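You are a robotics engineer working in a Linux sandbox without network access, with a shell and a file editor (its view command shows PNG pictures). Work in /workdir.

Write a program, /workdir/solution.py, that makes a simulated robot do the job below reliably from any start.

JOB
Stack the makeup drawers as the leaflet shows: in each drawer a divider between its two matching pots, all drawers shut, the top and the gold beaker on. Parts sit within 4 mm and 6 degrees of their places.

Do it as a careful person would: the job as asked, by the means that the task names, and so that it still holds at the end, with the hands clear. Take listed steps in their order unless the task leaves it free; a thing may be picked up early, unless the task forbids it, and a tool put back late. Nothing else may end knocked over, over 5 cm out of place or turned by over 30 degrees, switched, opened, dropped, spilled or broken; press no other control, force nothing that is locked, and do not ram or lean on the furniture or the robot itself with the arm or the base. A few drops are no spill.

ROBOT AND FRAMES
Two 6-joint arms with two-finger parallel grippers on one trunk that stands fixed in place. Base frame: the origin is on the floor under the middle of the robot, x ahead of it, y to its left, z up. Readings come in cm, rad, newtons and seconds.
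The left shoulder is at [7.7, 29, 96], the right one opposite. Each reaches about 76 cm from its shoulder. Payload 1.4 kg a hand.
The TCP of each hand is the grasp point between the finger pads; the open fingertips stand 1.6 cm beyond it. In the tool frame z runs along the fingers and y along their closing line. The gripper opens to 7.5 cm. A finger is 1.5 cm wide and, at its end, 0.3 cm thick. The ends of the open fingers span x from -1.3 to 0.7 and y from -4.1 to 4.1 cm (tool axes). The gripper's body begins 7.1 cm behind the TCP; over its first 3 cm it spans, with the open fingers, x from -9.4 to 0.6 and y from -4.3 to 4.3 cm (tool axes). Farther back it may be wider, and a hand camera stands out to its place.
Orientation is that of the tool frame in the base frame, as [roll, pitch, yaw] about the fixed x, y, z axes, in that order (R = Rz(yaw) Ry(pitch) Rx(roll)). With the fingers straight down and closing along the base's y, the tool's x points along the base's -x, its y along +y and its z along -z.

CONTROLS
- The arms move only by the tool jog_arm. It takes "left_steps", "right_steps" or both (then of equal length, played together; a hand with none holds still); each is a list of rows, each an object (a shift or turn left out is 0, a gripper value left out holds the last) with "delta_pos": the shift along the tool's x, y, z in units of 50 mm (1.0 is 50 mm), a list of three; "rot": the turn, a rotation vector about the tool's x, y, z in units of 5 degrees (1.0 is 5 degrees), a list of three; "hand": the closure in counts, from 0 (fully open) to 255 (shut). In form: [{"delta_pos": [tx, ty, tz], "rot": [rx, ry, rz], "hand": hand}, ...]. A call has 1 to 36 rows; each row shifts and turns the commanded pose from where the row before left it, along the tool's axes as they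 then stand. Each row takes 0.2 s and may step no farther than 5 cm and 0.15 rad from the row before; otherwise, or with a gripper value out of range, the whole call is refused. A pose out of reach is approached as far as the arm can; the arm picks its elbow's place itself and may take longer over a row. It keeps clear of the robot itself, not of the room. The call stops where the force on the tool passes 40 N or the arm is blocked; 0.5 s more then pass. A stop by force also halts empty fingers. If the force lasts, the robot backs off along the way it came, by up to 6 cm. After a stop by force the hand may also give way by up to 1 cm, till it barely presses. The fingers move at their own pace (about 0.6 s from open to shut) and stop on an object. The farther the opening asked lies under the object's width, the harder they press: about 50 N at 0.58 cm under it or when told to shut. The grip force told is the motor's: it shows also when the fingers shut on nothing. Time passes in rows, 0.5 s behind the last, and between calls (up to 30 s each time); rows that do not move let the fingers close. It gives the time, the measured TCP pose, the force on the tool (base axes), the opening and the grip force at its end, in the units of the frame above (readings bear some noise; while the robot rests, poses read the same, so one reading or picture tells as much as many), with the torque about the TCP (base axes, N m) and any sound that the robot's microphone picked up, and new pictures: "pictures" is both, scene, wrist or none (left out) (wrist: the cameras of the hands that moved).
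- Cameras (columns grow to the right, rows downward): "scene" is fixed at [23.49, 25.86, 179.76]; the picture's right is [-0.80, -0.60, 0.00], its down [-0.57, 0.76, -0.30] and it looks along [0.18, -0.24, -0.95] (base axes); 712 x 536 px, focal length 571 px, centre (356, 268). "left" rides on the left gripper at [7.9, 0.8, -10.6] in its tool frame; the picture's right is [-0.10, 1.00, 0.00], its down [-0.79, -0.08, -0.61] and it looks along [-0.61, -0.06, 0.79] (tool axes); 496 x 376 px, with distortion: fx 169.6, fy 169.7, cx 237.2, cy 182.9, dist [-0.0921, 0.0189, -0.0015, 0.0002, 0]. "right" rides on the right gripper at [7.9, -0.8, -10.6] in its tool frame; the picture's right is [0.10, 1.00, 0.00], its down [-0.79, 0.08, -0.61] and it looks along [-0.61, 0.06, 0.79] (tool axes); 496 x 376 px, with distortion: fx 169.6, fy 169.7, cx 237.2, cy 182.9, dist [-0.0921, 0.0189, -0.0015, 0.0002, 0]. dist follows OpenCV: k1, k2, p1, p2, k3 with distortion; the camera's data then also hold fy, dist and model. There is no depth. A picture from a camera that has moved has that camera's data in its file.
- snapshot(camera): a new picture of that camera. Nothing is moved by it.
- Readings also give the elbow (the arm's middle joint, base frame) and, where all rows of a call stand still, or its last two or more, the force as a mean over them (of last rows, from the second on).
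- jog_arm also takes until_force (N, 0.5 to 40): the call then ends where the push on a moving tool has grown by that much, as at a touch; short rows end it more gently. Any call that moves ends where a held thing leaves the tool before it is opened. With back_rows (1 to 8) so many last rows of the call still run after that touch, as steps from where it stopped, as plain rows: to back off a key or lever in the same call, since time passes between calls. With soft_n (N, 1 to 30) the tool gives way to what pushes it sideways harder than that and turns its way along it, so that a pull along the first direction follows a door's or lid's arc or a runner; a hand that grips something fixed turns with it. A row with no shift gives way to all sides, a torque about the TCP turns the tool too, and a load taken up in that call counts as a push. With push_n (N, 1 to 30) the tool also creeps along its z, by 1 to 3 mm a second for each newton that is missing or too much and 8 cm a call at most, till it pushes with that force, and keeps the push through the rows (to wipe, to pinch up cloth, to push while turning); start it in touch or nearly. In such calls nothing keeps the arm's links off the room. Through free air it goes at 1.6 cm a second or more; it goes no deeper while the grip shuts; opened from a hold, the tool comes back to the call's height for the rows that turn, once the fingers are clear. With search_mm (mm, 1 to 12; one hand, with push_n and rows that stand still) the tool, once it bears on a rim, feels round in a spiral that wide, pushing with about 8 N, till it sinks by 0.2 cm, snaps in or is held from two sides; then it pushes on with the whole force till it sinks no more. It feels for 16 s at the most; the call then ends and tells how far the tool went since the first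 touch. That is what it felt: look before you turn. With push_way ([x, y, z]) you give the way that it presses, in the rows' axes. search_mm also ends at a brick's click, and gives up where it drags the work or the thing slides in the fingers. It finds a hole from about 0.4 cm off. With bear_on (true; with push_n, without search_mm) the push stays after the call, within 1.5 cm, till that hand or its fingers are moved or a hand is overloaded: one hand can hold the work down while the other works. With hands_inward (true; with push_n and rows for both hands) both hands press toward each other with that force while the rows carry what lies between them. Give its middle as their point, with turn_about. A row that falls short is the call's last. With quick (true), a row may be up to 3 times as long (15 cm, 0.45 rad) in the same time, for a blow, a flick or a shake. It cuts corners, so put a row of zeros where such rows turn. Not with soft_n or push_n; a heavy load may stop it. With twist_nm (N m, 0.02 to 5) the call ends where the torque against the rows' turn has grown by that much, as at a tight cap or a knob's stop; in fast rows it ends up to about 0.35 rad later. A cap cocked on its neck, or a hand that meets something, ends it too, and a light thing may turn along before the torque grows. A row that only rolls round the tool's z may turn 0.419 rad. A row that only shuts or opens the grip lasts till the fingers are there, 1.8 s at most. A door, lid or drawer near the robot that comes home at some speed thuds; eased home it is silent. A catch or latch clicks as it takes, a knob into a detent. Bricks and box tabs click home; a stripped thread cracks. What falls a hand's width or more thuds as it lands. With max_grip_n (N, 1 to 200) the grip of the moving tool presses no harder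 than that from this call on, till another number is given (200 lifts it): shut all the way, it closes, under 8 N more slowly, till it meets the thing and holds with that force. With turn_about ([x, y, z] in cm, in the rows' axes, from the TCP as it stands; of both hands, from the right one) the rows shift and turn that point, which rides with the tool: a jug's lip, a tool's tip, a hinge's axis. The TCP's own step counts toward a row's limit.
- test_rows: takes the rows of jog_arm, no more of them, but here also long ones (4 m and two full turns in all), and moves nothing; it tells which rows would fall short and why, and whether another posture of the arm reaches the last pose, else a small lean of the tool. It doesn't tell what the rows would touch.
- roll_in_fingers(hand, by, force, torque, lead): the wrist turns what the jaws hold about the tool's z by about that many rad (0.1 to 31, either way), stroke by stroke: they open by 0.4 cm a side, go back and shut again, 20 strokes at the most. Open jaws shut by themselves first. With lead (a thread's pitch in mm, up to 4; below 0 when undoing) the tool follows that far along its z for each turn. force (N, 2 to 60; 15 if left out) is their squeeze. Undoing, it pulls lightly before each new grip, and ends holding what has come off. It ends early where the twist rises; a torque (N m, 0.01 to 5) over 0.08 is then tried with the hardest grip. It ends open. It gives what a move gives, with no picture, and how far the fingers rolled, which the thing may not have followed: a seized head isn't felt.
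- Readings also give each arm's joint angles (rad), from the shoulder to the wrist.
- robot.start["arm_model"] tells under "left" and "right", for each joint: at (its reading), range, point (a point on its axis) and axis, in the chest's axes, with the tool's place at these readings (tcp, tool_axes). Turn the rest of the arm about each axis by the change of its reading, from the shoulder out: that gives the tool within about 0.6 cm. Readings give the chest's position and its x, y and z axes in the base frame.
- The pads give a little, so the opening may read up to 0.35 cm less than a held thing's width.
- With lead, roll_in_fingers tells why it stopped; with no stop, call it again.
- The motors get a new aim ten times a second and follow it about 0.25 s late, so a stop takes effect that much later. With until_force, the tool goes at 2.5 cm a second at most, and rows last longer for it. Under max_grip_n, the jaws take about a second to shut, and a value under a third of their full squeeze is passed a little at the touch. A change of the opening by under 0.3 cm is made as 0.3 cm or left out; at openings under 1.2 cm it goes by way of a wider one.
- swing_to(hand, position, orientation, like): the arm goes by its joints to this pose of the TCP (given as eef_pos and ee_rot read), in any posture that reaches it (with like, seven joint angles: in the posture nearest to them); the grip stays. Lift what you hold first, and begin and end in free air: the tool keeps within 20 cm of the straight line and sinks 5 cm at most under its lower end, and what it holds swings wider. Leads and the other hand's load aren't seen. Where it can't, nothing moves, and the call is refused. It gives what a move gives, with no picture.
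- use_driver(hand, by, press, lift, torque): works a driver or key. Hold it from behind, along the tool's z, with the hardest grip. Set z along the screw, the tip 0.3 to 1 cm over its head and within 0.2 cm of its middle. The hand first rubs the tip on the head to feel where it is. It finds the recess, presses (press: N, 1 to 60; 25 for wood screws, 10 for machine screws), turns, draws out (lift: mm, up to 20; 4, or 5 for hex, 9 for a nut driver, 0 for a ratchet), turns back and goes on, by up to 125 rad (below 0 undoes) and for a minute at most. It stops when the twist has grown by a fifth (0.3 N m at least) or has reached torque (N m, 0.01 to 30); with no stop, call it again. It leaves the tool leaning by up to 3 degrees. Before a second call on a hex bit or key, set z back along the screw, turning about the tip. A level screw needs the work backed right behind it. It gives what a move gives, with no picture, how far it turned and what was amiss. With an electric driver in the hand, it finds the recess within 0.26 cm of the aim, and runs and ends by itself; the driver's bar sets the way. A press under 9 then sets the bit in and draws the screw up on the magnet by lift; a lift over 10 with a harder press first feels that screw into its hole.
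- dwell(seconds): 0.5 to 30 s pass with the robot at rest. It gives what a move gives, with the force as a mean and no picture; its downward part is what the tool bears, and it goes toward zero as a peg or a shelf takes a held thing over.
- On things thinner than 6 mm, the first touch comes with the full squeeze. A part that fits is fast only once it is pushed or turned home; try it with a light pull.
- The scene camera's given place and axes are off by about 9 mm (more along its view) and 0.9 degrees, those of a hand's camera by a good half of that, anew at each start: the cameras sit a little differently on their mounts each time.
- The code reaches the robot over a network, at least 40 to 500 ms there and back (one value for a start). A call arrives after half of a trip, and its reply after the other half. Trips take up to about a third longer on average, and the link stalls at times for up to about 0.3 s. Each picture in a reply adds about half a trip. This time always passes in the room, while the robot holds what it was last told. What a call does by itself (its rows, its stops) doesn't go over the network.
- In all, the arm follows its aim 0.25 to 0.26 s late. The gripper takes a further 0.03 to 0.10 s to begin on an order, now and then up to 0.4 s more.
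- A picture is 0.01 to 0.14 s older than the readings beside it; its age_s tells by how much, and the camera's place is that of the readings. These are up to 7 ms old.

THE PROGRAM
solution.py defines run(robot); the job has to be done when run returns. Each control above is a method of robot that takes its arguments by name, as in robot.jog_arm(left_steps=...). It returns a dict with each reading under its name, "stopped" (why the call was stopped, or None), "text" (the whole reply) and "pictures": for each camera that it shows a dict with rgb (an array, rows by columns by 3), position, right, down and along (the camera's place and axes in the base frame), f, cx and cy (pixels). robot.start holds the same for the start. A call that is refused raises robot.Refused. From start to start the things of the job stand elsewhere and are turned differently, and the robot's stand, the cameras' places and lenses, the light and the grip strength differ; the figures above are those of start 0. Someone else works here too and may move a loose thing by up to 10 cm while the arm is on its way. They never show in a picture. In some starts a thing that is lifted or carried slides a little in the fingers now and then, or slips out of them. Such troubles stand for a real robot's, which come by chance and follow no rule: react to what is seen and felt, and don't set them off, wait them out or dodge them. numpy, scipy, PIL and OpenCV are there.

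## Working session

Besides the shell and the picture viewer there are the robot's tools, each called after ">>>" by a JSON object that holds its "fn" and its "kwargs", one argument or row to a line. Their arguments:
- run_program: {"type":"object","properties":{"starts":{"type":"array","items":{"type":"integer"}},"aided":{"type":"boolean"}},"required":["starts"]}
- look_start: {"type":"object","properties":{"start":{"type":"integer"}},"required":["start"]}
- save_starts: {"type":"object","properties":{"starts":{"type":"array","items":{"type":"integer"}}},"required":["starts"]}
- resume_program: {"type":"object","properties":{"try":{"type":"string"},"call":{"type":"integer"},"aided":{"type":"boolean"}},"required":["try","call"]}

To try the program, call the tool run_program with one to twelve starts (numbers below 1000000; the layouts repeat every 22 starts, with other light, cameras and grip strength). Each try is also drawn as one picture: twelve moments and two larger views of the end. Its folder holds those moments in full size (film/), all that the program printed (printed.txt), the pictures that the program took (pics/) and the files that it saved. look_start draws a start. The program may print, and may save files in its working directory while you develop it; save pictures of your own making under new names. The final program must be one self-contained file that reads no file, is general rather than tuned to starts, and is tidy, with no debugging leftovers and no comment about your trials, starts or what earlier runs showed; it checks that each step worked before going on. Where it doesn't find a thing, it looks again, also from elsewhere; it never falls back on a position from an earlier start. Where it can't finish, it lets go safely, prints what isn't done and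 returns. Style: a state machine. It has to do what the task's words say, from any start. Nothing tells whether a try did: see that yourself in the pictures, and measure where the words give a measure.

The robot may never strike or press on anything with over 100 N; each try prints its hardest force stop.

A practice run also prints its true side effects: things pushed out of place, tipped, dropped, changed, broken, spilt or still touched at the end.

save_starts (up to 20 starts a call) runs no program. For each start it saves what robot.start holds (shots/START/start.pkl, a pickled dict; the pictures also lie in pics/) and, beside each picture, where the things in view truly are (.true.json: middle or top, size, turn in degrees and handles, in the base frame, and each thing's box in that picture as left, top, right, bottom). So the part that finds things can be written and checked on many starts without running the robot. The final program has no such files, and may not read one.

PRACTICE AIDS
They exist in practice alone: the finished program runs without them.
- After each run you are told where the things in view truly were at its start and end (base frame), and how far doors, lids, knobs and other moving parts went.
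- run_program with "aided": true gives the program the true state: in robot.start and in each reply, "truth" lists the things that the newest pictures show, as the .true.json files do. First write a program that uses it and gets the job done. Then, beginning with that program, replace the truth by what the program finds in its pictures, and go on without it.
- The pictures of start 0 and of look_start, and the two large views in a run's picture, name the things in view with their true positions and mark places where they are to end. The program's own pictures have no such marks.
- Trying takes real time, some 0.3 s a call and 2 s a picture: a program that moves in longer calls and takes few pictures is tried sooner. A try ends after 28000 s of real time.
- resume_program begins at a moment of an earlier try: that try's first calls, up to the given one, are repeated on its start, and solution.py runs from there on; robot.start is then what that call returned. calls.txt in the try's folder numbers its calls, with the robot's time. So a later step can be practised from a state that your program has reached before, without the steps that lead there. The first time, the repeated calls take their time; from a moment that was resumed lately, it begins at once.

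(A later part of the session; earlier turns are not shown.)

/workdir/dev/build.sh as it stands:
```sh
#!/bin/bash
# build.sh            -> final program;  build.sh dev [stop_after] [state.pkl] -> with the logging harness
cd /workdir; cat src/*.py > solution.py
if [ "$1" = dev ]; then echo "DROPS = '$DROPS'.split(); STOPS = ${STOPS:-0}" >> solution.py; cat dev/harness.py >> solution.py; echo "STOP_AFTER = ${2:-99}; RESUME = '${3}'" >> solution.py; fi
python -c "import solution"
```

```bash
cd /workdir && cat src/a_basics.py src/b_view.py
```

```text
"""Builds the drawer tower of the leaflet with a two-armed robot.

Parts are found in the scene picture and followed in the hand cameras by their edges. One Kalman
filter holds the parts' poses together with the errors of both arms and all cameras. A state
machine fetches each part, guides it home by sight, and checks the result before it goes on.
Lengths are in cm and angles in rad. A pose is a 4 x 4 matrix, a twist is (shift, turn).
"""
import itertools

import cv2
import numpy as np
from scipy.spatial.transform import Rotation

DEG = np.pi / 180
X, Y, Z = np.eye(3)
MAT_TOP = 74.8


# ---------------------------------------------------------------------------------- geometry

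def turn(vector):
    """Rotation matrices of one or many rotation vectors."""
    vector = np.array(vector, float)
    return Rotation.from_rotvec(vector.reshape(-1, 3)).as_matrix().reshape(vector.shape + (3,))


def spin(axis, angle):
    return turn(np.multiply.outer(angle, axis))


def pose(rotation=np.eye(3), place=(0, 0, 0)):
    """One pose, or an array of poses where rotation or place is an array."""
    place = np.asarray(place, float)
    result = np.zeros(np.broadcast_shapes(rotation.shape[:-2], place.shape[:-1]) + (4, 4))
    result[..., :3, :3], result[..., :3, 3], result[..., 3, 3] = rotation, place, 1
    return result


def shift(x=0.0, y=0.0, z=0.0):
    return pose(place=(x, y, z))


def raised(T, height):
    return pose(T[..., :3, :3], T[..., :3, 3] + np.multiply.outer(height, Z))


def inverse(T):
    back = np.swapaxes(T[..., :3, :3], -1, -2)
    return pose(back, -(back @ T[..., :3, 3:])[..., 0])


def carry(T, points):
    """The points (n x 3) as moved by one pose or by each of many."""
    return points @ np.swapaxes(T[..., :3, :3], -1, -2) + T[..., None, :3, 3]


def from_twist(twist):
    return pose(turn(twist[..., 3:]), twist[..., :3])


def to_twist(T):
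    return np.r_[T[:3, 3], Rotation.from_matrix(T[:3, :3]).as_rotvec()]


def adjoint(T):
    """Maps a twist in the frame T to the frame that T is given in."""
    result = np.kron(np.eye(2), T[:3, :3])
    result[:3, 3:] = np.cross(T[:3, 3], T[:3, :3].T).T
    return result


def yaw_of(T):
    return np.arctan2(T[1, 0], T[0, 0])


def length(vectors):
    return np.linalg.norm(vectors, axis=-1)


def nearest_rotation(matrix):
    u, _, v = np.linalg.svd(matrix)
    return u @ v


def spread(shifts, turns):
    """Standard deviations of a twist from those of its shifts and of its turns in degrees."""
    return np.r_[np.ones(3) * shifts, np.ones(3) * turns * DEG]


def covariance(sd, frame=np.eye(4)):
    """The covariance of a twist whose standard deviations are given in another frame."""
    return adjoint(frame) @ np.diag(np.square(sd)) @ adjoint(frame).T


def line(start, end, step, turn_step=0.1):
    """Evenly spaced poses on the straight way from one pose to another, without the first."""
    twist = to_twist(inverse(start) @ end)
    count = int(max(length(twist[:3]) / step, length(twist[3:]) / turn_step)) + 1
    return list(start @ from_twist(np.outer(np.arange(1, count + 1) / count, twist)))


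class Filter:
    """Mean and covariance of all that is estimated."""

    def __init__(self, size=320):
        self.mean = np.zeros(size)
        self.cov = np.zeros((size, size))
        self.used = 0

    def add(self, sd):
        slot = slice(self.used, self.used + len(sd))
        self.used = slot.stop
        self.reset(slot, sd)
        return slot

    def reset(self, slot, sd):
        self.fade(slot, 0, np.diag(np.square(sd)))

    def fade(self, slot, keep, fresh):
        """Keeps a share of the values in the slot and adds a fresh covariance."""
        self.mean[slot] *= keep
        self.cov[slot] *= keep
        self.cov[:, slot] *= keep
        self.cov[slot, slot] += fresh

    def remap(self, slot, matrix):
        self.mean[slot] = matrix @ self.mean[slot]
        self.cov[slot] = matrix @ self.cov[slot]
        self.cov[:, slot] = self.cov[:, slot] @ matrix.T

    def jacobian(self, slot, block):
        result = np.zeros((len(block), len(self.mean)))
        result[:, slot] = block
        return result

    def spread_of(self, jacobian):
        return jacobian @ self.cov @ jacobian.T

    def absorb(self, jacobian, before, change, after):
        """A quantity with the covariance `before` was found to differ by `change`, now with `after`."""
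        gain = np.linalg.solve(before, jacobian @ self.cov).T
        self.mean += gain @ change
        self.cov -= gain @ (before - after) @ gain.T
        self.cov = (self.cov + self.cov.T) / 2


# ---------------------------------------------------------------------------------- pictures

EDGE_BLURS = (6, 4, 2.5, 1.3)
EDGE_BINS = 12
EDGE_NOISE = 1.0
MAT_COLOUR = np.float32([116, 132, 112])
# The least and the greatest hue, saturation and brightness.
COLOURS = {'yellow': ((40, 0.35, 0.15), (66, 1, 9)), 'blue': ((190, 0.25, 0.15), (230, 1, 9)),
           'pink': ((315, 0.18, 0.25), (355, 0.65, 9)), 'wood': ((25, 0.345, 0.1), (40, 0.7, 9)),
           'gold': ((14, 0.58, 0.02), (50, 1, 9)), 'brass': ((22, 0.33, 0.1), (62, 1, 9)),
           'white': ((0, 0, 0.42), (360, 0.115, 9)), 'black': ((0, 0, 0), (360, 0.5, 0.3)),
           'green': ((80, 0.08, 0.2), (150, 0.3, 9)), 'marble': ((0, 0, 0.33), (75, 0.22, 9))}


class View:
    """One picture with its lens, and the searches for edges and colours in it."""

    def __init__(self, picture, casts=None):
        self.image = self.balanced(picture['rgb'].astype(np.float32), [] if casts is None else casts)
        self.size = np.array(self.image.shape[1::-1])
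        self.focal = np.array([picture['f'], picture.get('fy', picture['f'])])
        self.middle = np.array([picture['cx'], picture['cy']])
        self.distortion = list(picture.get('dist', (0, 0, 0, 0)))[:4]
        axes = np.array([picture['right'], picture['down'], picture['along']]).T
        self.told = pose(nearest_rotation(axes), picture['position'])
        self.covered = np.zeros(self.image.shape[:2], np.uint8)
        self.hsv = cv2.cvtColor(cv2.GaussianBlur(self.image, (0, 0), 0.7) / 255, cv2.COLOR_RGB2HSV)
        self.ridges, self.maps, self.masks = None, {}, {}
        self.random = np.random.default_rng(0)

    @staticmethod
    def balanced(image, casts):
        """The picture with its brightness set by the green mat, and its colours by all the camera's sights of it."""
        small = cv2.resize(image, None, fx=0.25, fy=0.25, interpolation=cv2.INTER_AREA)
        mat = cv2.inRange(cv2.cvtColor(small / 255, cv2.COLOR_RGB2HSV), (55, 0.07, 0.25), (185, 0.35, 0.95)) > 0
        gains = np.ones(3, np.float32)
        if mat.mean() > 0.008:
            gains = MAT_COLOUR / np.median(small[mat], axis=0)
            casts.append(gains / gains[1])
        return image * (np.median(casts, axis=0) * gains[1] if casts else gains)

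    def project(self, points):
        """Pixels of points that are given in the camera's frame."""
        depth = np.maximum(points[..., 2], 0.5)
        x, y = points[..., 0] / depth, points[..., 1] / depth
        k1, k2, p1, p2 = self.distortion
        r2 = x * x + y * y
        scale = 1 + r2 * (k1 + k2 * r2) + 2 * (p1 * y + p2 * x)
        return np.stack([x * scale + p2 * r2, y * scale + p1 * r2], -1) * self.focal + self.middle

    def rays(self, pixels):
        lens = np.array([[self.focal[0], 0, self.middle[0]], [0, self.focal[1], self.middle[1]], [0, 0, 1]])
        flat = cv2.undistortPoints(np.float64(pixels).reshape(-1, 1, 2), lens, np.float64(self.distortion))
        return np.c_[flat[:, 0], np.ones(len(flat))]

    def cells(self, pixels):
        cell = np.clip(pixels + 0.5, 0, self.size - 1).astype(int)
        return cell[..., 1], cell[..., 0]

    def shows(self, points):
        pixels = self.project(points)
        inside = (pixels > 5).all(-1) & (pixels < self.size - 6).all(-1) & (points[..., 2] > 2.5)
        return inside & (self.covered[self.cells(pixels)] == 0)

    def cover(self, points):
        """Leaves the outline of these points out of all searches."""
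        hull = cv2.convexHull(np.clip(self.project(points), -2000, 2000).round().astype(np.int32))
        cv2.fillConvexPoly(self.covered, hull, 1)
        cv2.polylines(self.covered, [hull], True, 1, 5)

    def colour_mask(self, colour):
        if colour.startswith('not '):
            return ~self.colour_mask(colour[4:])
        if colour not in self.masks:
            self.masks[colour] = cv2.inRange(self.hsv, *np.float64(COLOURS[colour]))
        return self.masks[colour]

    def has_colour(self, colour, points):
        return self.colour_mask(colour)[self.cells(self.project(points))] > 0

    def tints(self, points):
        """The colours at these points, on a scale on which brightness counts little."""
        pixels = self.project(points).astype(np.float32)
        light = np.log(cv2.remap(self.image, pixels[None], None, cv2.INTER_LINEAR)[0] + 12)
        return light - 0.7 * light.mean(1, keepdims=True)

    def normals(self, points, directions):
        pixels = self.project(points)
        along = self.project(points + 0.05 * directions) - pixels
        along /= length(along)[..., None] + 1e-9
        return pixels, along[..., ::-1] * (1, -1)

    def edge_map(self, blur):
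        """For each direction, how near each pixel is to an edge that runs that way."""
        if self.ridges is None:
            light = np.log(cv2.GaussianBlur(self.image, (0, 0), 0.8) + 12)
            light = 1.5 * light - 0.92 * light.mean(2, keepdims=True)
            dx, dy = (cv2.Sobel(light, cv2.CV_32F, i, 1 - i) / 8 for i in (1, 0))
            even, odd = (dx * dx - dy * dy).sum(2), 2 * (dx * dy).sum(2)
            power, angle = np.hypot(even, odd), np.arctan2(odd, even) / 2
            row, column = np.indices(power.shape, dtype=np.float32)
            strength = power / (power + 0.04 ** 2) * (self.covered == 0)
            for way in (-1, 1):
                strength *= power >= cv2.remap(power, column + way * np.cos(angle), row + way * np.sin(angle),
                                               cv2.INTER_LINEAR)
            self.ridges = [strength * np.cos(angle - k * np.pi / EDGE_BINS) ** 16 for k in range(EDGE_BINS)]
        if blur not in self.maps:
            disc = cv2.getStructuringElement(cv2.MORPH_ELLIPSE, (2 * int(blur) + 1,) * 2)
            maps = np.array([cv2.GaussianBlur(cv2.dilate(ridge, disc), (0, 0), 0.6 * blur) for ridge in self.ridges])
            self.maps[blur] = maps - 0.6 * maps.mean(0)
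        return self.maps[blur]

    def edge_bins(self, points, directions):
        normal = self.normals(points, directions)[1]
        return np.round(np.arctan2(normal[..., 1], normal[..., 0]) / np.pi * EDGE_BINS).astype(int) % EDGE_BINS

    def edge_score(self, points, bins, blur):
        return self.edge_map(blur)[(bins, *self.cells(self.project(points)))].mean(-1)

    def pixel_jacobian(self, T, points):
        """How the pixels of a body at T move with a twist in its own frame (n x 2 x 6)."""
        pixels = self.project(carry(T @ from_twist(np.eye(7, 6) * 1e-4), points))
        return np.moveaxis(pixels[:6] - pixels[6], 0, -1) / 1e-4

    def seek(self, T, points, directions, cov):
        """The twist, likely under cov, that best lays a body's edges on the picture's. A wide search."""
        chosen = self.random.permutation(len(points))[:140]
        points, directions, root = points[chosen], directions[chosen], np.linalg.cholesky(cov)
        moves = (self.pixel_jacobian(T, points) @ root).reshape(-1, 6)
        stiffness = moves.T @ moves / len(points)
        doubt = np.sqrt(np.trace(stiffness))
        if doubt < 1.2:
            return np.zeros(6)
        bins = self.edge_bins(carry(T, points), directions @ T[:3, :3].T)
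        samples = self.random.normal(size=(int(np.clip(250 * doubt, 500, 5000)), 6)) * 1.2
        samples[0] = 0
        for blur in np.repeat([blur for blur in EDGE_BLURS if blur < max(doubt, 2.6)], 2):
            score = self.edge_score(carry(T @ from_twist(samples @ root.T), points), bins, blur)
            best = samples[np.argsort(0.004 * (samples ** 2).sum(1) - score)[:30]]
            scatter = np.linalg.cholesky(np.linalg.inv(stiffness / (0.35 * blur) ** 2 + 4 * np.eye(6)))
            samples = np.repeat(best, int(np.clip(3 * doubt, 15, 50)), 0)
            samples = np.vstack([best, samples + self.random.normal(size=samples.shape) @ scatter.T])
        return root @ best[0]

    def nearest_edges(self, pixels, normals, reach):
        """How far along each normal the next edge lies, and its contrast."""
        offsets = np.arange(-reach - 1, reach + 1.01, 0.5)
        profile = 0
        for aside in (-1.5, 0, 1.5):
            where = (pixels + aside * normals[:, ::-1] * (1, -1))[:, None] + normals[:, None] * offsets[:, None]
            profile = profile + cv2.remap(self.image, where.astype(np.float32), None, cv2.INTER_CUBIC) / 3
        slope, offsets = length(profile[:, 2:] - profile[:, :-2]), offsets[2:-2]
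        before, here, after = slope[:, :-2], slope[:, 1:-1], slope[:, 2:]
        merit = ((here > before) & (here >= after)) * np.sqrt(here) * np.exp(-0.5 * (offsets / (0.6 * reach)) ** 2)
        pick = np.arange(len(pixels)), merit.argmax(1)
        between = (before - after)[pick] / np.minimum((before - 2 * here + after)[pick], -1e-6) / 4
        return offsets[pick[1]] + np.clip(between, -0.25, 0.25), here[pick] * (merit[pick] > 0)

    def refine(self, T, points, directions, cov, twist):
        """Fits a body's edges closely. Returns its twist from T and that twist's covariance."""
        prior = np.linalg.inv(cov)
        for reach in (3, 3, 2, 2, 2):
            now = T @ from_twist(twist)
            pixels, normals = self.normals(carry(now, points), directions @ now[:3, :3].T)
            miss, contrast = self.nearest_edges(pixels, normals, reach)
            slopes = np.einsum('ni,nij->nj', normals, self.pixel_jacobian(now, points))
            trust = np.clip((contrast - 4) / 20, 0, 1) ** 2 / EDGE_NOISE ** 2
            step = np.zeros(6)
            for _ in range(4):
                weights = trust / (1 + ((miss - slopes @ step) / (0.25 * reach)) ** 2)
                after = np.linalg.inv(prior + slopes.T @ (slopes * weights[:, None]))
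                step = after @ (slopes.T @ (weights * miss) - prior @ twist)
            twist = twist + step
        return twist, after
```

```bash
cd /workdir && cat dev/harness.py; cat dev/show.py; ls runs | grep 039; wc tmp/rp/log.txt
```

```text
# ======== development only
import pickle, traceback, os, time as _time
np.set_printoptions(precision=2, suppress=True, linewidth=220)
def tilt_of(T): return np.arccos(np.clip(T[2, 2], -1, 1))
RNG = np.random.default_rng(); STATE = 'survey'
class Rec:
    def __init__(s, robot): s.r = robot; s.start = robot.start; s.Refused = robot.Refused; s.n = 0; s.pics = 0; s.last = robot.start; s.calls = []
    def __getattr__(s, name):
        if name.startswith('__'): raise AttributeError(name)
        def call(**k):
            key = [a for a in k if a.endswith('_steps')]; fake = False
            if STOPS and name == 'jog_arm' and STATE not in ('recover', 'release', 'finish') and len(k[key[0]]) > 2 and RNG.random() < STOPS:
                rows = k[key[0]]; fake = True
                k[key[0]] = rows[:RNG.integers(1, len(rows))] + [{'delta_pos': [0, 0, -0.1], 'rot': (RNG.normal(size=3) * (.1, .1, .4) * (STATE in ('approach', 'bring', 'survey'))).tolist()}]
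            before = s.last
            try: r = getattr(s.r, name)(**k)
            except s.Refused as e: LOG('   REFUSED', name, str(e)[:150]); raise
            if fake: r = dict(r, stopped='injected')
            if name == 'swing_to':
                e = k['hand'] + '_eef_pos'; LOG('   SWING', np.array(r[e]) - k['position'], 'dt', round(r['t'] - before.get('t', 0), 1))
            s.n += 1; s.last = r
            s.calls.append((s.n, name, k, {a: b for a, b in r.items() if a not in ('pictures', 'truth')}))
            if r.get('stopped'): LOG('   STOPPED', r['stopped'])
            if r.get('sound') or 'sound' in r.get('text', '') or 'heard' in r.get('text', ''): LOG('   SOUND', [l for l in r['text'].split('\n') if 'sound' in l or 'heard' in l])
            return r
        return call
_out = None; JOB = None; REC = None; TRACE = []
def LOG(*a): print(*a, file=_out, flush=True)
def _truth(reply):
    H = dict(base=3.3, frame=2.7, top=1.9, drawer=1.8, divider=1.55, pot=1.35, beaker=3.5); o = []
    for t in reply.get('truth', []):
        k = t['name'].split()[-1]
        if k in H: o.append((k, pose(spin(Z, t['yaw'] * DEG), t['centre']) @ shift(0, .8 * (k == 'drawer'), -H[k]), t['tilt']))
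    return o
def _snap(tag, view, eye, reply, cam):
    cv2.imwrite(f'v{REC.n:04d}.jpg', reply['pictures'][cam]['rgb'][..., ::-1], [1, 97])
    TRACE.append(dict(n=REC.n, tag=tag, eye=eye, pic={k: v for k, v in reply['pictures'][cam].items() if k != 'rgb'}, covered=np.packbits(view.covered), truth=reply.get('truth'),
                      parts=[(p.kind, p.colour, p.pose, isinstance(p.holder, Arm)) for p in JOB.world.known()]))
_look = World.look
def look(self, arm, reply):
    view, m = _look(self, arm, reply); j = JOB; s = f" #{REC.n} {STATE[:7]} {arm.side[0]} w{arm.opening:.2f} Fz{reply[arm.side + '_contact_force'][2]:.0f} off{arm.reading[2, 3] - arm.aim[2, 3]:.1f}"
    f = lambda T: '%.1f %.1f %.1f/%.1f %.1f %.1f' % (*to_twist(T)[:3] * 10, *to_twist(T)[3:] / DEG)
    try:
        p = j.plan.part
        if STATE in ('approach', 'grasp') and not arm.held: s += ' T@g ' + f(inverse(p.pose) @ arm.tool @ inverse(j.plan.grip) if 0 else inverse(p.pose @ shift(*j.plan.grip[:3, 3])) @ arm.tool @ inverse(pose(j.plan.grip[:3, :3])))
        elif STATE not in ('survey', 'find_again', 'find_dropped'):
            s += ' P@g ' + f(inverse(j.target()) @ p.pose)
            if arm.held and STATE in ('lift', 'bring', 'back_out', 'recover'): s += ' hand ' + f(p.relative @ j.plan.grip)
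            tr = _truth(reply)
            if tr and j.step.support and j.plan.spot is None:
                near = lambda q: min([t for t in tr if t[0] == q.kind], key=lambda t: length(t[1][:3, 3] - q.pose[:3, 3] - ZOFF[0]))
                a, b = near(p), near(j.step.support.part); ZOFF[0] = b[1][:3, 3] - j.step.support.part.pose[:3, 3]; E = inverse(b[1] @ j.step.seat) @ a[1]
                s += ' TRUE %.1f %.1f %.1f' % tuple(E[:3, 3] * 10) + f" {yaw_of(E) / DEG:.0f} t{a[2]}"
    except Exception: pass
    LOG(s, '|', ' '.join(f'{q.kind[:2]}{"*" * (j.plan is not None and q is j.plan.part)}{x * 100:.0f}' for q, x in m.items() if x is not None and (STATE == 'survey' or x < .35 or j.plan and q is j.plan.part or j.step and j.step.support and q is j.step.support.part)))
    _snap(STATE, view, arm.camera()[0], reply, arm.side)
    return view, m
World.look = look; ZOFF = [np.zeros(3)]
_cd = World.check_drawer
def _check_drawer(self, view, camera, d, m):
    a = d.rest; _cd(self, view, camera, d, m)
    if d.rest is not a: LOG('DRAWER_OUT', d.relative[1, 3].round(2))
World.check_drawer = _check_drawer
_init = Stopped.__init__
Stopped.__init__ = lambda s, *a: (_init(s, *a), LOG('   RAISED', str(a[0])[:40]))[0]
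if DROPS:
    _leaflet = leaflet
    leaflet = lambda: [s for s in _leaflet() if s.kind not in ('pot', 'divider')]
    _play = Arm.play; _dropped = set(); _rng = np.random.default_rng()
    def _play2(self, aims, **o):
        if STATE == 'bring' and self.held and self.held not in _dropped and self.held.kind in DROPS:
            _dropped.add(self.held); k = int(_rng.integers(4, min(12, len(aims) - 2))); jog = REC.r.jog_arm; LOG('FORCED_DROP', k, len(aims))
            def hack(**kw):
                kw[self.side + '_steps'][k]['hand'] = int(255 * max(0, 1 - (self.opening + 1.5) / 7.5)); return jog(**kw)
            REC.jog_arm = lambda **kw: (hack(**kw), setattr(REC, 'n', REC.n + 1))[0]
            try: _play(self, aims[:k + 3])
            finally: del REC.jog_arm
            raise Stopped('forced drop')
        return _play(self, aims, **o)
    Arm.play = _play2
def _save(name, state):
    JOB.robot = JOB.world.robot = None
    for a in JOB.world.arms: a.robot = None
    pickle.dump((JOB, state, REC.n), open(name, 'wb')); _attach()
def _attach():
    JOB.robot = JOB.world.robot = REC
    for a in JOB.world.arms: a.robot = REC
def run(robot):
    global _out, JOB, REC, STATE
    _out = open('log.txt', 'w'); REC = Rec(robot)
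    import sys, types
    mod = sys.modules.setdefault('sol', types.ModuleType('sol'))
    for k, v in list(globals().items()):
        if isinstance(v, type) and v.__module__ == Job.__module__ and v is not Job: v.__module__ = 'sol'; setattr(mod, k, v)
    Job.__module__ = 'sol'; mod.Job = Job
    if RESUME:
        JOB, name, REC.n = pickle.load(open(RESUME, 'rb')); _attach(); state = getattr(JOB, name)
        for p in JOB.world.parts: p.shape = SHAPES[p.kind]
        for a, b in zip(JOB.steps, leaflet()): vars(a).update({k: v for k, v in vars(b).items() if k not in ('part', 'support')})
        JOB.misses = []; JOB.fewest_undone = 99; JOB.ending = False
        JOB.planner.seat_costs = {s: JOB.planner.seat_cost(s) for s in JOB.steps}
    else:
        JOB = Job(REC); state = JOB.survey
    def traced(name, method):
        def wrapper(self):
            global STATE
            STATE = name
            if name == 'next_step':
                done = sum(s.done for s in self.steps); _save(f'state{done:02d}_{REC.n}.pkl', name)
                if done >= STOP_AFTER: raise KeyboardInterrupt
            extra = ''
            if name == 'approach':
                p = self.plan; extra = f"{self.step} {p.arm.side} at {p.part.pose[:3, 3]} lean {tilt_of(p.part.pose) / DEG:.0f} yaw {yaw_of(p.part.pose) / DEG:.0f} grip {p.grip[:3, 3]} tilt {tilt_of(p.grip @ pose(FINGERS_DOWN)) / DEG:.0f} cost {p.cost:.1f} spot {None if p.spot is None else (p.spot[:2, 3], round(yaw_of(p.spot) / DEG))}"
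            if extra or name in ('recover', 'give_up', 'find_again', 'finish', 'find_dropped', 'find_tower', 'set_aside', 'let_go'): LOG(name.upper(), extra)
            return method(self)
        return wrapper
    names = list(vars(Job)); helpers = ('target', 'tool_for', 'misplacement', 'candidates')
    import inspect
    for name in names[names.index('survey'):]:
        m = vars(Job)[name]
        if inspect.isfunction(m) and name not in helpers and m.__code__.co_argcount == 1: setattr(Job, name, traced(name, m))
    state = getattr(JOB, state.__name__); t0 = _time.process_time()
    try: JOB.run(state)
    except KeyboardInterrupt: pass
    except Exception: LOG(traceback.format_exc()); print('CRASH', traceback.format_exc()[-300:])
    LOG('end cpu', round(_time.process_time() - t0), 'site', JOB.planner.site is not None and (JOB.planner.site[:2, 3], round(yaw_of(JOB.planner.site) / DEG)))
    pickle.dump((TRACE, REC.calls), open('trace.pkl', 'wb'))
# show.py run n [n...] [crop x0,y0,x1,y1] [z3] [raw] : overlay of the tracked parts
exec(open('/workdir/dev/lib.py').read())
def frame(run, TR, n, z=2, crop=None, raw=False):
    t = [t for t in TR if t['n'] == n][-1]; bgr = cv2.imread(f'{run}/v{n:04d}.jpg'); view = View(dict(t['pic'], rgb=bgr[..., ::-1]))
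    im = cv2.resize(bgr, None, fx=z, fy=z, interpolation=cv2.INTER_CUBIC); eye = t['eye']
    for kind, col, T, held in ([] if raw else t['parts']):
        S = SHAPES[kind]; P = carry(inverse(eye) @ T, S.points); s = view.shows(P) & ~S.hides(S.points, (inverse(T) @ eye)[:3, 3], -0.02)
        for k2, _, T2, _ in t['parts']:
            if T2 is not T: s &= ~SHAPES[k2].hides(carry(inverse(T2) @ T, S.points), (inverse(T2) @ eye)[:3, 3], 0.03)
        for u in view.project(P[s]): cv2.circle(im, tuple(np.round((u + .5) * z - .5).astype(int).tolist()), 1, (0, 0, 255) if held else (0, 255, 0), -1)
    if crop: im = im[int(crop[1] * z):int(crop[3] * z), int(crop[0] * z):int(crop[2] * z)]
    cv2.putText(im, str(n), (4, 16), 0, .55, (255, 255, 0), 2); return im
if __name__ == '__main__':
    a = sys.argv[1:]; run = glob.glob(f'/workdir/runs/{a[0]}')[0]; TR = pickle.load(open(run + '/trace.pkl', 'rb'))[0]
    z = ([float(x[1:]) for x in a if x[0] == 'z'] + [1])[0]; crop = ([list(map(int, x.split(','))) for x in a if ',' in x] + [None])[0]
    ims = [frame(run, TR, int(n), z, crop, 'raw' in a) for n in a[1:] if n.isdigit()]
    cols = max(1, min(len(ims), 1500 // max(i.shape[1] for i in ims))); H = max(i.shape[0] for i in ims); W = max(i.shape[1] for i in ims)
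    out = np.zeros((H * -(-len(ims) // cols), W * cols, 3), np.uint8)
    for i, im in enumerate(ims): out[i // cols * H:i // cols * H + im.shape[0], i % cols * W:i % cols * W + im.shape[1]] = im
    cv2.imwrite('/workdir/tmp/s.png', out)
039_start4411
039_start4412
039_start4413
039_start4414
039_start4415
039_start4416
039_start4417
039_start4418
039_start4419
039_start4420
039_start4421
039_start4429
  62  996 5094 tmp/rp/log.txt
```

```bash
cd /workdir && cat src/c_arm.py
```

```text
# ---------------------------------------------------------------------------------- arms

FINGERS_DOWN = np.diag([-1.0, 1.0, -1.0])
FULL_OPENING = 7.5

# One finger as rings of corners from its tip back, with its pad in the plane y = 0.
FINGER = np.array([[(front, 0, z), (min(front, 0.55), thick, z), (back, 0.2, z), (back, 0, z)]
                   for z, front, back, thick in ((1.65, 0.4, -0.75, 0.2), (-1.35, 0.75, -3.1, 0.55),
                                                 (-5.1, 0.9, -5.6, 2.2))])
# Behind each finger the room up to the gripper's body is kept free as well.
FINGER_WEB = np.array([[(0, 0, 0), (0, 0, 0), (-back, thick, 0), (-back, 0, 0)]
                       for back, thick in ((0, 0), (0.5, 0.2), (2.6, 1.8))])


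def fingers(points, opening):
    """Points of one finger, placed on both fingers of the tool."""
    return np.stack([(points + Y * opening / 2) * (1, side, 1) for side in (-1, 1)])


def hand_points(opening):
    """Points on the fingers, the gripper's body and the camera, in the tool's frame."""
    along = np.r_[0:1:7j, 1.17:2:6j]
    rings = np.apply_along_axis(lambda values: np.interp(along, range(3), values), 0, FINGER + FINGER_WEB)
    across = np.linspace(0, 1, 5)[:, None, None, None]
    finger = (rings[:, :2] * (1 - across) + rings[:, :1:-1] * across).reshape(-1, 3)
    body = patch(np.r_[-9.4:0.9:9j], np.r_[-4.4:4.4:8j], -6.6)
    for z in (-8.5, -10.5, -13, -16):
        body += patch((-9.4, 0.9), np.r_[-4.4:4.4:6j], z) + patch((-7, -4.4, -2), (-4.4, 4.4), z)
    camera = [point for z in (-9.6, -12.8) for point in patch((3, 4.7, 6.4, 8.1, 9.8), (-1.6, 0, 1.6), z)]
    return np.vstack([*fingers(finger, opening), body, camera])


# The points behind the fingers lie far apart, so each stands for more room around it.
HAND_GIRTH = np.where(hand_points(0)[:, 2] < -6, 0.8, 0)


def in_small_steps(rows, step):
    """The rows, with more between them where a value would change by more than a step."""
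    at = np.r_[0, np.cumsum(np.abs(np.diff(rows, axis=0)).max(1) // step + 1)]
    return np.column_stack([np.interp(np.arange(at[-1] + 1), at, column) for column in rows.T])


class Stopped(Exception):
    """A move could not be made to its end."""


class Linkage:
    """Kinematics of one arm. Angles count from the posture with upright upper arm and fingers down."""

    AXES = np.array([Z, Y, Y, Y, X, Z])

    def __init__(self, start, side):
        model, joints = start['arm_model'][side], [0, 1, 3, 4, 5, 6]
        upright = np.array([0, 0, 1, 1, 1, 0]) * np.pi / 2
        chest = pose(np.array(start['chest axes']).T, start['chest position'])
        moved, points, signs = chest, [], []
        for joint, reading, own_axis in zip(joints, upright, self.AXES):
            point, axis = np.array(model['point'][joint]), np.array(model['axis'][joint])
            points.append(carry(moved, point[None])[0])
            signs.append(np.sign(moved[:3, :3] @ axis @ own_axis))
            rotation = spin(axis / length(axis), reading - model['at'][joint])
            moved = moved @ pose(rotation, point - rotation @ point)
        points[4] = points[5] = np.r_[points[5][:2], points[4][2]]
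        self.foot = points[0]
        self.links = np.diff(points + [carry(moved, np.array([model['tcp']]))[0]], axis=0)
        self.limits = np.sort((np.array(model['range'])[joints] - upright[:, None]) * np.c_[signs])

    def within_limits(self, angles, margin):
        return np.clip(angles, self.limits[:, 0] + margin + 0.12 * np.eye(6)[2], self.limits[:, 1] - margin)

    def forward(self, angles):
        """The tool's pose, and the twist that each joint gives it per rad."""
        T, twists = pose(place=self.foot), []
        for axis, rotation, link in zip(self.AXES, turn(self.AXES * np.c_[angles]), self.links):
            along = T[:3, :3] @ axis
            twists.append(np.r_[np.cross(T[:3, 3], along), along])
            T = T @ pose(rotation, rotation @ link)
        return T @ pose(FINGERS_DOWN), np.array(twists).T

    def solve(self, T, least_bend=0.0):
        """Joint angles for tool poses, and how much farther the arm could stretch."""
        neck, upper, fore, hand, _, tool = self.links
        rotation = T[..., :3, :3] @ FINGERS_DOWN
        wrist = T[..., :3, 3] - rotation @ tool - self.foot
        heading = np.arctan2(wrist[..., 1], wrist[..., 0])
        cos, sin = np.cos(heading)[..., None], np.sin(heading)[..., None]
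        ahead = cos * rotation[..., 0, :] + sin * rotation[..., 1, :]
        aside = cos * rotation[..., 1, :] - sin * rotation[..., 0, :]
        pitch = np.arctan2(ahead[..., 2], rotation[..., 2, 2])
        out = length(wrist[..., :2]) - neck[0] - hand[2] * np.sin(pitch)
        up = wrist[..., 2] - neck[2] - hand[2] * np.cos(pitch)
        a, b, span = length(upper), length(fore), np.hypot(out, up)
        bend = np.arccos(np.clip((span ** 2 - a * a - b * b) / (2 * a * b), -1, np.cos(least_bend)))
        shoulder = np.arctan2(out, up) - np.arctan2(b * np.sin(bend), a + b * np.cos(bend))
        elbow = bend - np.arctan2(fore[0], fore[2])
        angles = np.stack([heading, shoulder, elbow, pitch - shoulder - elbow,
                           -np.arcsin(np.clip(aside[..., 2], -1, 1)),
                           np.arctan2(aside[..., 0], aside[..., 1])], -1)
        return angles, a + b - span


class Arm:
    """One arm: sends it rows, and tells where its tool and camera truly are."""

    USUAL_ANGLES = np.array([0, 0.55, -0.2, -0.55, 0, 0])
    USUAL_FRICTION = np.array([0.14, 0.4, 0.16, 0.17, 0.24, 0.16]) * DEG
    PLAY = 0.125 * DEG
    # On a stretched arm the joints' friction reads as a great force on the tool.
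    LEAST_BEND = 0.33

    def __init__(self, robot, side, estimate):
        self.robot, self.side, self.estimate = robot, side, estimate
        self.linkage = Linkage(robot.start, side)
        # Joint errors are an offset, a gain and a ripple, plus a drift that changes with each move.
        self.joint_slot = estimate.add(np.r_[2, 2, 2, 2.5, 2.5, 2.5, [1.2] * 6, [0.3] * 12] * DEG)
        self.drift_slot = estimate.add(np.full(6, 0.1 * DEG))
        self.foot_slot = estimate.add(spread(0.8, 0.5))
        self.mount_slot = estimate.add(spread(1.0, 0.4))
        self.reading = self.aim = self.pose_in(robot.start)
        self.angles = self.linkage.solve(self.reading)[0]
        self.opening, self.posture = robot.start[side + '_width'], robot.start[side + '_joint angles']
        self.mount = inverse(self.reading) @ View(robot.start['pictures'][side]).told
        self.lag = 0.0
        self.sag, self.friction = 0.25 * DEG * np.eye(6)[1], self.USUAL_FRICTION
        self.held, self.astray = None, False

    def pose_in(self, reply):
        rotation = Rotation.from_euler('xyz', reply[self.side + '_ee_rot']).as_matrix()
        return pose(rotation, reply[self.side + '_eef_pos'])

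    def joint_terms(self, angles):
        return np.stack([np.ones_like(angles), angles - self.USUAL_ANGLES, np.sin(2 * angles), np.cos(2 * angles)], -2)

    def joint_errors(self, angles):
        mean = self.estimate.mean
        smooth = (self.joint_terms(angles) * mean[self.joint_slot].reshape(4, 6)).sum(-2)
        return smooth + mean[self.drift_slot] + self.lag * np.eye(6)[0]

    def foot_error(self):
        foot = pose(place=self.linkage.foot)
        return foot @ from_twist(self.estimate.mean[self.foot_slot]) @ inverse(foot)

    def locate(self):
        """The true pose of the tool, and its Jacobian in the filter."""
        T, twists = self.linkage.forward(self.angles + self.joint_errors(self.angles))
        by_term = np.hstack([twists * terms for terms in self.joint_terms(self.angles)])
        jacobian = self.estimate.jacobian(self.joint_slot, by_term)
        jacobian[:, self.drift_slot], jacobian[:, self.foot_slot] = twists, adjoint(pose(place=self.linkage.foot))
        return self.foot_error() @ T, jacobian

    @property
    def tool(self):
        return self.locate()[0]

    @property
    def borne(self):
        """Whether something holds the tool up above its commanded height."""
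        return self.reading[2, 3] > self.aim[2, 3] + 1.0

    def camera(self):
        T, jacobian = self.locate()
        T = T @ self.mount @ from_twist(self.estimate.mean[self.mount_slot])
        jacobian[:, self.mount_slot] = adjoint(T)
        return T, jacobian

    def angles_for(self, goals, least_bend=0.0):
        """What the joints read when the tool is truly at the goals, and the slack to the limits of reach."""
        true, spare = self.linkage.solve(inverse(self.foot_error()) @ goals, least_bend)
        angles = true - self.joint_errors(true - self.joint_errors(true))
        low, high = self.linkage.limits.T
        return angles, np.minimum(np.minimum(angles - low, high - angles).min(-1), spare / 12)

    def highest(self, goal, height, slack=0.0):
        """The goal raised by this height, or by as much of it as the arm can reach."""
        goals = raised(goal, np.linspace(0, height, 11))
        return goals[max(np.sum(self.angles_for(goals)[1] > slack) - 1, 0)]

    def nearest(self, goals):
        """The tool poses nearest to the goals with the joints inside their ranges and the elbow still bent."""
        angles = self.linkage.within_limits(self.angles_for(goals, self.LEAST_BEND)[0], 0.03)
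        return self.foot_error() @ [self.linkage.forward(row)[0] for row in angles + self.joint_errors(angles)]

    def take_in(self, reply):
        self.reading = self.pose_in(reply)
        self.opening, self.posture = reply[self.side + '_width'], reply[self.side + '_joint angles']
        angles = self.linkage.solve(self.reading)[0]
        keep = np.exp(-np.abs(angles - self.angles).sum() / 0.6)
        jitter = np.hypot([0.06, 0.04, 0.04, 0.05, 0.05, 0.08], 0.1 * (1 - keep)) * DEG
        self.estimate.fade(self.drift_slot, 0.8 * keep, np.diag(jitter ** 2))
        self.lag = np.clip(self.lag - (angles[0] - self.angles[0]), -self.PLAY, self.PLAY)
        self.angles = angles

    def play(self, aims, opening=None, look=False, **options):
        """Runs through commanded poses, a row or more for each. Returns the last reply."""
        rows = []
        for far in list(aims) + [aims[-1]] * look:
            for aim in line(self.aim, far, 4.5, 0.14):
                twist = to_twist(inverse(self.aim) @ aim)
                rows.append({'delta_pos': (twist[:3] / 5).tolist(), 'rot': (twist[3:] / DEG / 5).tolist()})
                self.aim = aim
        if opening is not None:
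            rows[0]['hand'] = int(round(255 * (1 - min(opening, FULL_OPENING) / FULL_OPENING)))
        while rows:
            now, rows = rows[:36], rows[36:]
            if look and not rows:
                options['pictures'] = 'wrist'
            reply = self.robot.jog_arm(**{self.side + '_steps': now}, **options)
            self.take_in(reply)
            if reply['stopped']:
                self.aim, self.astray = self.reading, True
                raise Stopped(reply['stopped'])
            if 'out of reach' in reply['text']:
                self.aim, self.astray = self.linkage.forward(self.angles - self.sag)[0], True
                raise Stopped('a row fell short')
        return reply

    def realign(self):
        """Commands the present pose outright. After a stop, the pose that rows count from is only roughly known."""
        self.aim = self.linkage.forward(self.angles - self.sag)[0]
        try:
            reply = self.robot.swing_to(hand=self.side, position=self.aim[:3, 3].tolist(), like=list(self.posture),
                                        orientation=Rotation.from_matrix(self.aim[:3, :3]).as_euler('xyz').tolist())
        except self.robot.Refused:
            return
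        self.take_in(reply)
        self.astray = bool(reply['stopped'])

    def follow(self, goals, learn=0.35, **options):
        """Moves the tool through true poses, leading each joint by its sag, friction and play.

        In free air the given share of the miss at the end is learnt; in touch it should be 0.
        """
        angles, slack = self.angles_for(np.array(goals))
        if slack[-1] < -0.02 or slack.min() < -0.2:
            raise Stopped('out of reach')
        ways = np.tanh(np.diff(angles, axis=0, prepend=[self.angles]) * len(goals) / (0.1 * DEG))
        angles[:, 0] += np.abs(ways[:, 0]) * self.lag + ways[:, 0] * self.PLAY
        leads = self.linkage.within_limits(angles - self.sag + ways * self.friction, 0.01)
        reply = self.play([self.linkage.forward(row)[0] for row in in_small_steps(leads, 0.15)], **options)
        if learn and self.tool[2, 3] > goals[-1][2, 3] + 1.3 and reply[self.side + '_contact_force'][2] > 7:
            raise Stopped('something is in the way')
        miss = np.clip(self.angles - angles[-1], -2.5 * DEG, 2.5 * DEG) * (not self.borne)
        self.sag = self.sag + learn * miss
        self.friction = np.clip(self.friction - min(learn, 1 - learn) / 3 * miss * ways[-1],
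                                0.6 * self.USUAL_FRICTION, 2 * self.USUAL_FRICTION)
        return reply

    def grip(self, opening, **options):
        return self.play([self.aim], opening=opening, **options)
```

```bash
cd /workdir && cut -c1-200 tmp/rp/log.txt | tail -42; ls tmp/rp | tr '\n' ' '; ls runs/039_start4412/pics/*.png | wc -l
```

```text
042 #27 approac l w1.85 Fz0 off0.4 T@g -0.1 -1.2 34.1/0.0 0.1 -0.0 | dr*56
044 #28 grasp l w1.85 Fz0 off0.4 T@g -0.0 -0.4 0.3/0.1 0.0 0.2 | dr*50 dr33
046 #30 lift l w0.23 Fz0 off-0.9 P@g -366.3 85.9 12.5/-0.8 -0.1 1.8 hand -0.2 -0.1 -0.0/-0.2 -0.0 -0.3 | dr*50
048 #31 bring l w0.23 Fz0 off-0.8 P@g -13.0 4.9 88.4/-0.2 0.1 1.0 hand -0.1 -0.2 -0.2/-0.3 -0.1 -0.4 | dr*48 ba56
050 #32 line_up l w0.23 Fz0 off-0.8 P@g -10.6 -0.8 53.2/0.0 -4.7 0.9 | dr*47 ba63 di20
051 #33 line_up l w0.23 Fz0 off-0.2 P@g -10.3 -1.2 53.7/0.3 -5.0 0.8 | dr*47 ba62
052 #34 line_up l w0.23 Fz0 off-0.0 P@g -9.8 -3.1 53.1/0.3 -4.6 0.3 | dr*46 ba62 di11
053 #35 line_up l w0.23 Fz0 off-0.9 P@g -10.0 -2.3 45.2/1.2 3.9 0.2 | dr*33 ba59 di32
055 #36 line_up l w0.23 Fz0 off-1.3 P@g -11.7 -4.4 52.9/0.6 4.5 0.1 | dr*44 ba61 di27
056 #37 enter l w0.23 Fz0 off2.6 P@g -9.6 -4.0 54.1/-0.4 -5.3 -0.0 | dr*48 ba63
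057 #38 back_ou l w0.23 Fz0 off-3.6 P@g -9.9 -1.5 46.0/0.3 3.2 -0.3 hand -0.6 0.2 -2.6/-0.1 9.0 -0.3 | dr*29 ba61
059 #39 line_up l w0.23 Fz0 off-2.5 P@g -12.2 -5.2 47.3/-0.5 4.0 -0.1 | dr*49 ba62
060 #40 line_up l w0.23 Fz0 off-2.0 P@g -6.6 -4.4 54.7/-0.7 -5.2 -0.4 | dr*53 ba59
061 #41 line_up l w0.23 Fz0 off-0.8 P@g -6.5 -4.3 54.8/-0.7 -5.6 -0.5 | dr*53 ba58
062 #42 line_up l w0.23 Fz0 off-0.6 P@g -6.9 -4.3 54.9/-0.6 -5.7 -0.6 | dr*52 ba59
063 #43 line_up l w0.23 Fz0 off-0.5 P@g -9.5 -1.6 54.2/-0.7 -5.5 -0.4 | dr*51 ba61
066 #45 enter l w0.23 Fz0 off0.9 P@g -8.7 0.2 43.6/0.9 5.2 -0.6 | dr*13 ba58
067 #46 back_ou l w0.23 Fz0 off-2.6 P@g -11.2 -2.5 51.0/0.2 6.0 -1.1 hand -3.0 -0.7 -1.6/-0.4 15.9 0.3 | dr*57 ba58
068 #47 line_up l w0.23 Fz0 off-1.9 P@g -8.9 -2.2 54.2/0.7 -5.3 -0.3 | dr*58 ba56
069 #48 line_up l w0.23 Fz0 off-0.6 P@g -8.8 -2.2 54.4/1.1 -5.5 -0.4 | dr*58 ba55
070 #49 line_up l w0.23 Fz0 off-0.2 P@g -8.6 -2.7 54.5/1.2 -5.5 -0.8 | dr*57 ba55
071 #50 line_up l w0.23 Fz0 off0.0 P@g -7.3 -3.0 54.6/1.4 -5.4 -1.0 | dr*55 ba54
073 #51 line_up l w0.23 Fz0 off0.4 P@g -7.1 -3.2 54.8/1.3 -5.5 -1.2 | dr*56 ba52
075 #53 enter l w0.23 Fz0 off2.6 P@g -5.0 -0.8 49.2/2.0 -0.3 -0.8 | dr*60 ba55
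077 #54 back_ou l w0.23 Fz0 off-1.4 P@g -5.6 -2.1 49.4/1.4 0.2 -0.8 hand -2.7 -1.8 -3.2/0.1 18.6 1.0 | dr*61 ba52
078 #55 line_up l w0.23 Fz0 off-1.4 P@g -2.8 -10.7 48.4/-0.3 -6.1 -2.7 | dr*63 ba60
079 #56 line_up l w0.23 Fz0 off-0.0 P@g -2.8 -10.7 49.0/-0.1 -6.2 -2.8 | dr*63 ba58
080 #57 line_up l w0.23 Fz0 off0.1 P@g -2.9 -10.3 50.1/-0.2 -6.2 -2.9 | dr*63 ba53
081 #58 line_up l w0.23 Fz0 off0.2 P@g -3.6 -9.9 52.3/-0.1 -6.0 -2.9 | dr*62 ba55
082 #59 line_up l w0.23 Fz0 off0.3 P@g -3.7 -8.1 53.9/0.1 -6.2 -2.5 | dr*62 ba55
083 #60 enter l w0.23 Fz0 off2.3 P@g -2.8 -3.9 44.3/0.8 -2.1 -2.2 | dr*64 ba56
085 #61 back_ou l w0.23 Fz0 off-1.6 P@g -3.7 -5.3 50.3/0.2 -1.8 -2.3 hand -2.4 -2.2 -3.5/1.1 18.8 1.1 | dr*61 ba56
086 #62 line_up l w0.23 Fz0 off-7.0 P@g -21.0 130.3 -6.3/-0.8 1.8 13.7 | dr*56 ba40 po25 po27
   RAISED too far for a straight move
RECOVER 
087 #63 recover l w0.23 Fz0 off-6.2 P@g -8.3 128.9 -11.3/-0.4 0.1 12.5 hand -2.6 -2.2 -3.6/1.3 18.7 1.3 | ba36 dr*60
088 #64 bring l w0.23 Fz0 off-10.9 P@g -10.5 131.8 -15.4/0.1 0.2 12.9 hand -2.7 -2.2 -3.7/1.4 18.6 1.3 | ba36 dr*62 po32
   RAISED too far for a straight move
RECOVER 
091 #65 recover l w0.23 Fz0 off-2.8 P@g -1.3 133.6 10.4/-0.2 7.4 13.1 hand -1.1 -2.1 17.6/0.7 25.9 1.6 | dr*13 ba52
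OUT OF STEP left /workdir/runs/039_start4412/pics/095_right.json
end cpu 29 site (array([43.5, -8. ]), -90)
log.txt state00_13.pkl state01_24.pkl trace.pkl v0004.jpg v0005.jpg v0007.jpg v0008.jpg v0010.jpg v0011.jpg v0012.jpg v0013.jpg v0014.jpg v0015.jpg v0016.jpg v0018.jpg v0019.jpg v0020.jpg v0021.jpg v0022.jpg v0024.jpg v0026.jpg v0027.jpg v0028.jpg v0030.jpg v0031.jpg v0032.jpg v0033.jpg v0034.jpg v0035.jpg v0036.jpg v0037.jpg v0038.jpg v0039.jpg v0040.jpg v0041.jpg v0042.jpg v0043.jpg v0045.jpg v0046.jpg v0047.jpg v0048.jpg v0049.jpg v0050.jpg v0051.jpg v0053.jpg v0054.jpg v0055.jpg v0056.jpg v0057.jpg v0058.jpg v0059.jpg v0060.jpg v0061.jpg v0062.jpg v0063.jpg v0064.jpg v0065.jpg 237
```

```bash
cd /workdir && head -c 900 runs/039_start4412/calls.txt; echo; ls runs/039_start4412; dev/build.sh dev 3 && echo built
```

```text
1 7.2 s jog_arm
2 11.6 s jog_arm
3 11.9 s snapshot
4 21.5 s jog_arm
5 28.5 s jog_arm
6 35.1 s jog_arm
7 40.7 s jog_arm
8 45.9 s jog_arm
9 52.0 s jog_arm
10 58.0 s jog_arm
11 63.1 s jog_arm
12 68.7 s jog_arm
13 73.2 s jog_arm
14 79.6 s jog_arm
15 81.4 s jog_arm
16 84.0 s jog_arm
17 85.4 s jog_arm
18 87.6 s jog_arm
19 89.9 s jog_arm
20 96.3 s jog_arm
21 98.2 s jog_arm
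22 101.5 s jog_arm
23 102.8 s jog_arm
24 105.2 s jog_arm
25 111.9 s jog_arm
26 117.7 s jog_arm
27 119.4 s jog_arm
28 121.7 s jog_arm
29 124.0 s jog_arm
30 126.4 s jog_arm
31 133.2 s jog_arm
32 136.0 s jog_arm
33 137.4 s jog_arm
34 138.7 s jog_arm
35 146.8 s jog_arm
36 148.9 s jog_arm
37 151.4 s jog_arm
38 159.5 s jog_arm
39 161.2 s jog_arm
40 163.7 s jog_arm
41 165.0 s jog_arm
42 166.3 s jog_arm
43 167.6 s jog_arm
44 175.7 s jog_arm
45 176.5 s jog_arm
46 178.5 s jog_arm
47 181.4 s jog_arm
48 182.7 s jog_arm
49 184.0 s jog_arm
calls.txt
film
film.png
pics
printed.txt
solution.py
built
```

>>> {"fn": "run_program", "kwargs": {
  "starts": [4412,4412],
  "aided": true
}}

```text
start 4412: the program ran to its end; ended at 500 s after 164 calls; force stops 0; side effects: none; picture: runs/041_start4412/film.png
truly, at the start (base frame, cm): drawer tower base middle [65.5, -7.5, 78.1], turned -96.0 degrees; makeup drawer middle [53.0, 29.5, 76.6], turned -88.0 degrees; drawer divider middle [59.0, -22.8, 76.7], turned -88.0 degrees; face balm pot middle [41.2, -23.3, 76.1], turned 47.0 degrees; face balm pot middle [50.3, -29.1, 76.1], turned -88.0 degrees; stacking frame middle [68.3, 10.6, 77.5], turned 90.0 degrees; makeup drawer middle [54.4, 12.1, 76.6], turned -88.0 degrees; drawer divider middle [59.2, -26.8, 76.7], turned -88.0 degrees; eye shadow pot middle [43.5, -36.3, 76.1], turned -88.0 degrees; eye shadow pot middle [48.1, -22.3, 76.1], turned 52.0 degrees; stacking frame middle [39.8, 14.0, 77.5], turned 30.0 degrees; makeup drawer middle [41.2, 29.1, 76.6], turned -88.0 degrees; drawer divider middle [59.3, -30.8, 76.7], turned -88.0 degrees; lip balm pot middle [43.3, -29.3, 76.1], turned -88.0 degrees; lip balm pot middle [50.5, -36.1, 76.1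], turned -88.0 degrees; tower top middle [66.3, 30.0, 76.7], turned -88.0 degrees
truly, at the end (base frame, cm): drawer tower base middle [45.2, -7.1, 78.1], turned -88.0 degrees; makeup drawer middle [60.7, -8.4, 76.6], turned -178.0 degrees; drawer divider middle [59.1, -22.8, 76.7], turned -88.0 degrees; face balm pot middle [41.2, -23.3, 76.1], turned 47.0 degrees; face balm pot middle [50.3, -29.1, 76.1], turned -88.0 degrees; stacking frame middle [68.4, 10.6, 77.5], turned 90.0 degrees; makeup drawer middle [54.4, 12.1, 76.6], turned -88.0 degrees; drawer divider middle [59.2, -26.8, 76.7], turned -88.0 degrees; eye shadow pot middle [43.5, -36.3, 76.1], turned -88.0 degrees; eye shadow pot middle [48.2, -22.4, 76.1], turned 52.0 degrees; stacking frame middle [39.8, 14.0, 77.5], turned 30.0 degrees; makeup drawer middle [41.2, 29.1, 76.6], turned -88.0 degrees; drawer divider middle [59.3, -30.8, 76.7], turned -88.0 degrees; lip balm pot middle [43.3, -29.3, 76.1], turned -88.0 degrees; lip balm pot middle [50.5, -36.1, 76.1], turned -88.0 degrees; tower top middle [66.3, 30.0, 76.7], turned -88.0 degrees
Not done: yellow drawer at 2 cm, white divider at 2 cm, yellow pot at 2 cm, yellow pot at 2 cm, wood frame at 6 cm, blue drawer at 6 cm, white divider at 7 cm, blue pot at 7 cm, blue pot at 7 cm, wood frame at 10 cm, pink drawer at 11 cm, white divider at 11 cm, pink pot at 11 cm, pink pot at 11 cm, wood top at 15 cm, gold beaker at 16 cm
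```

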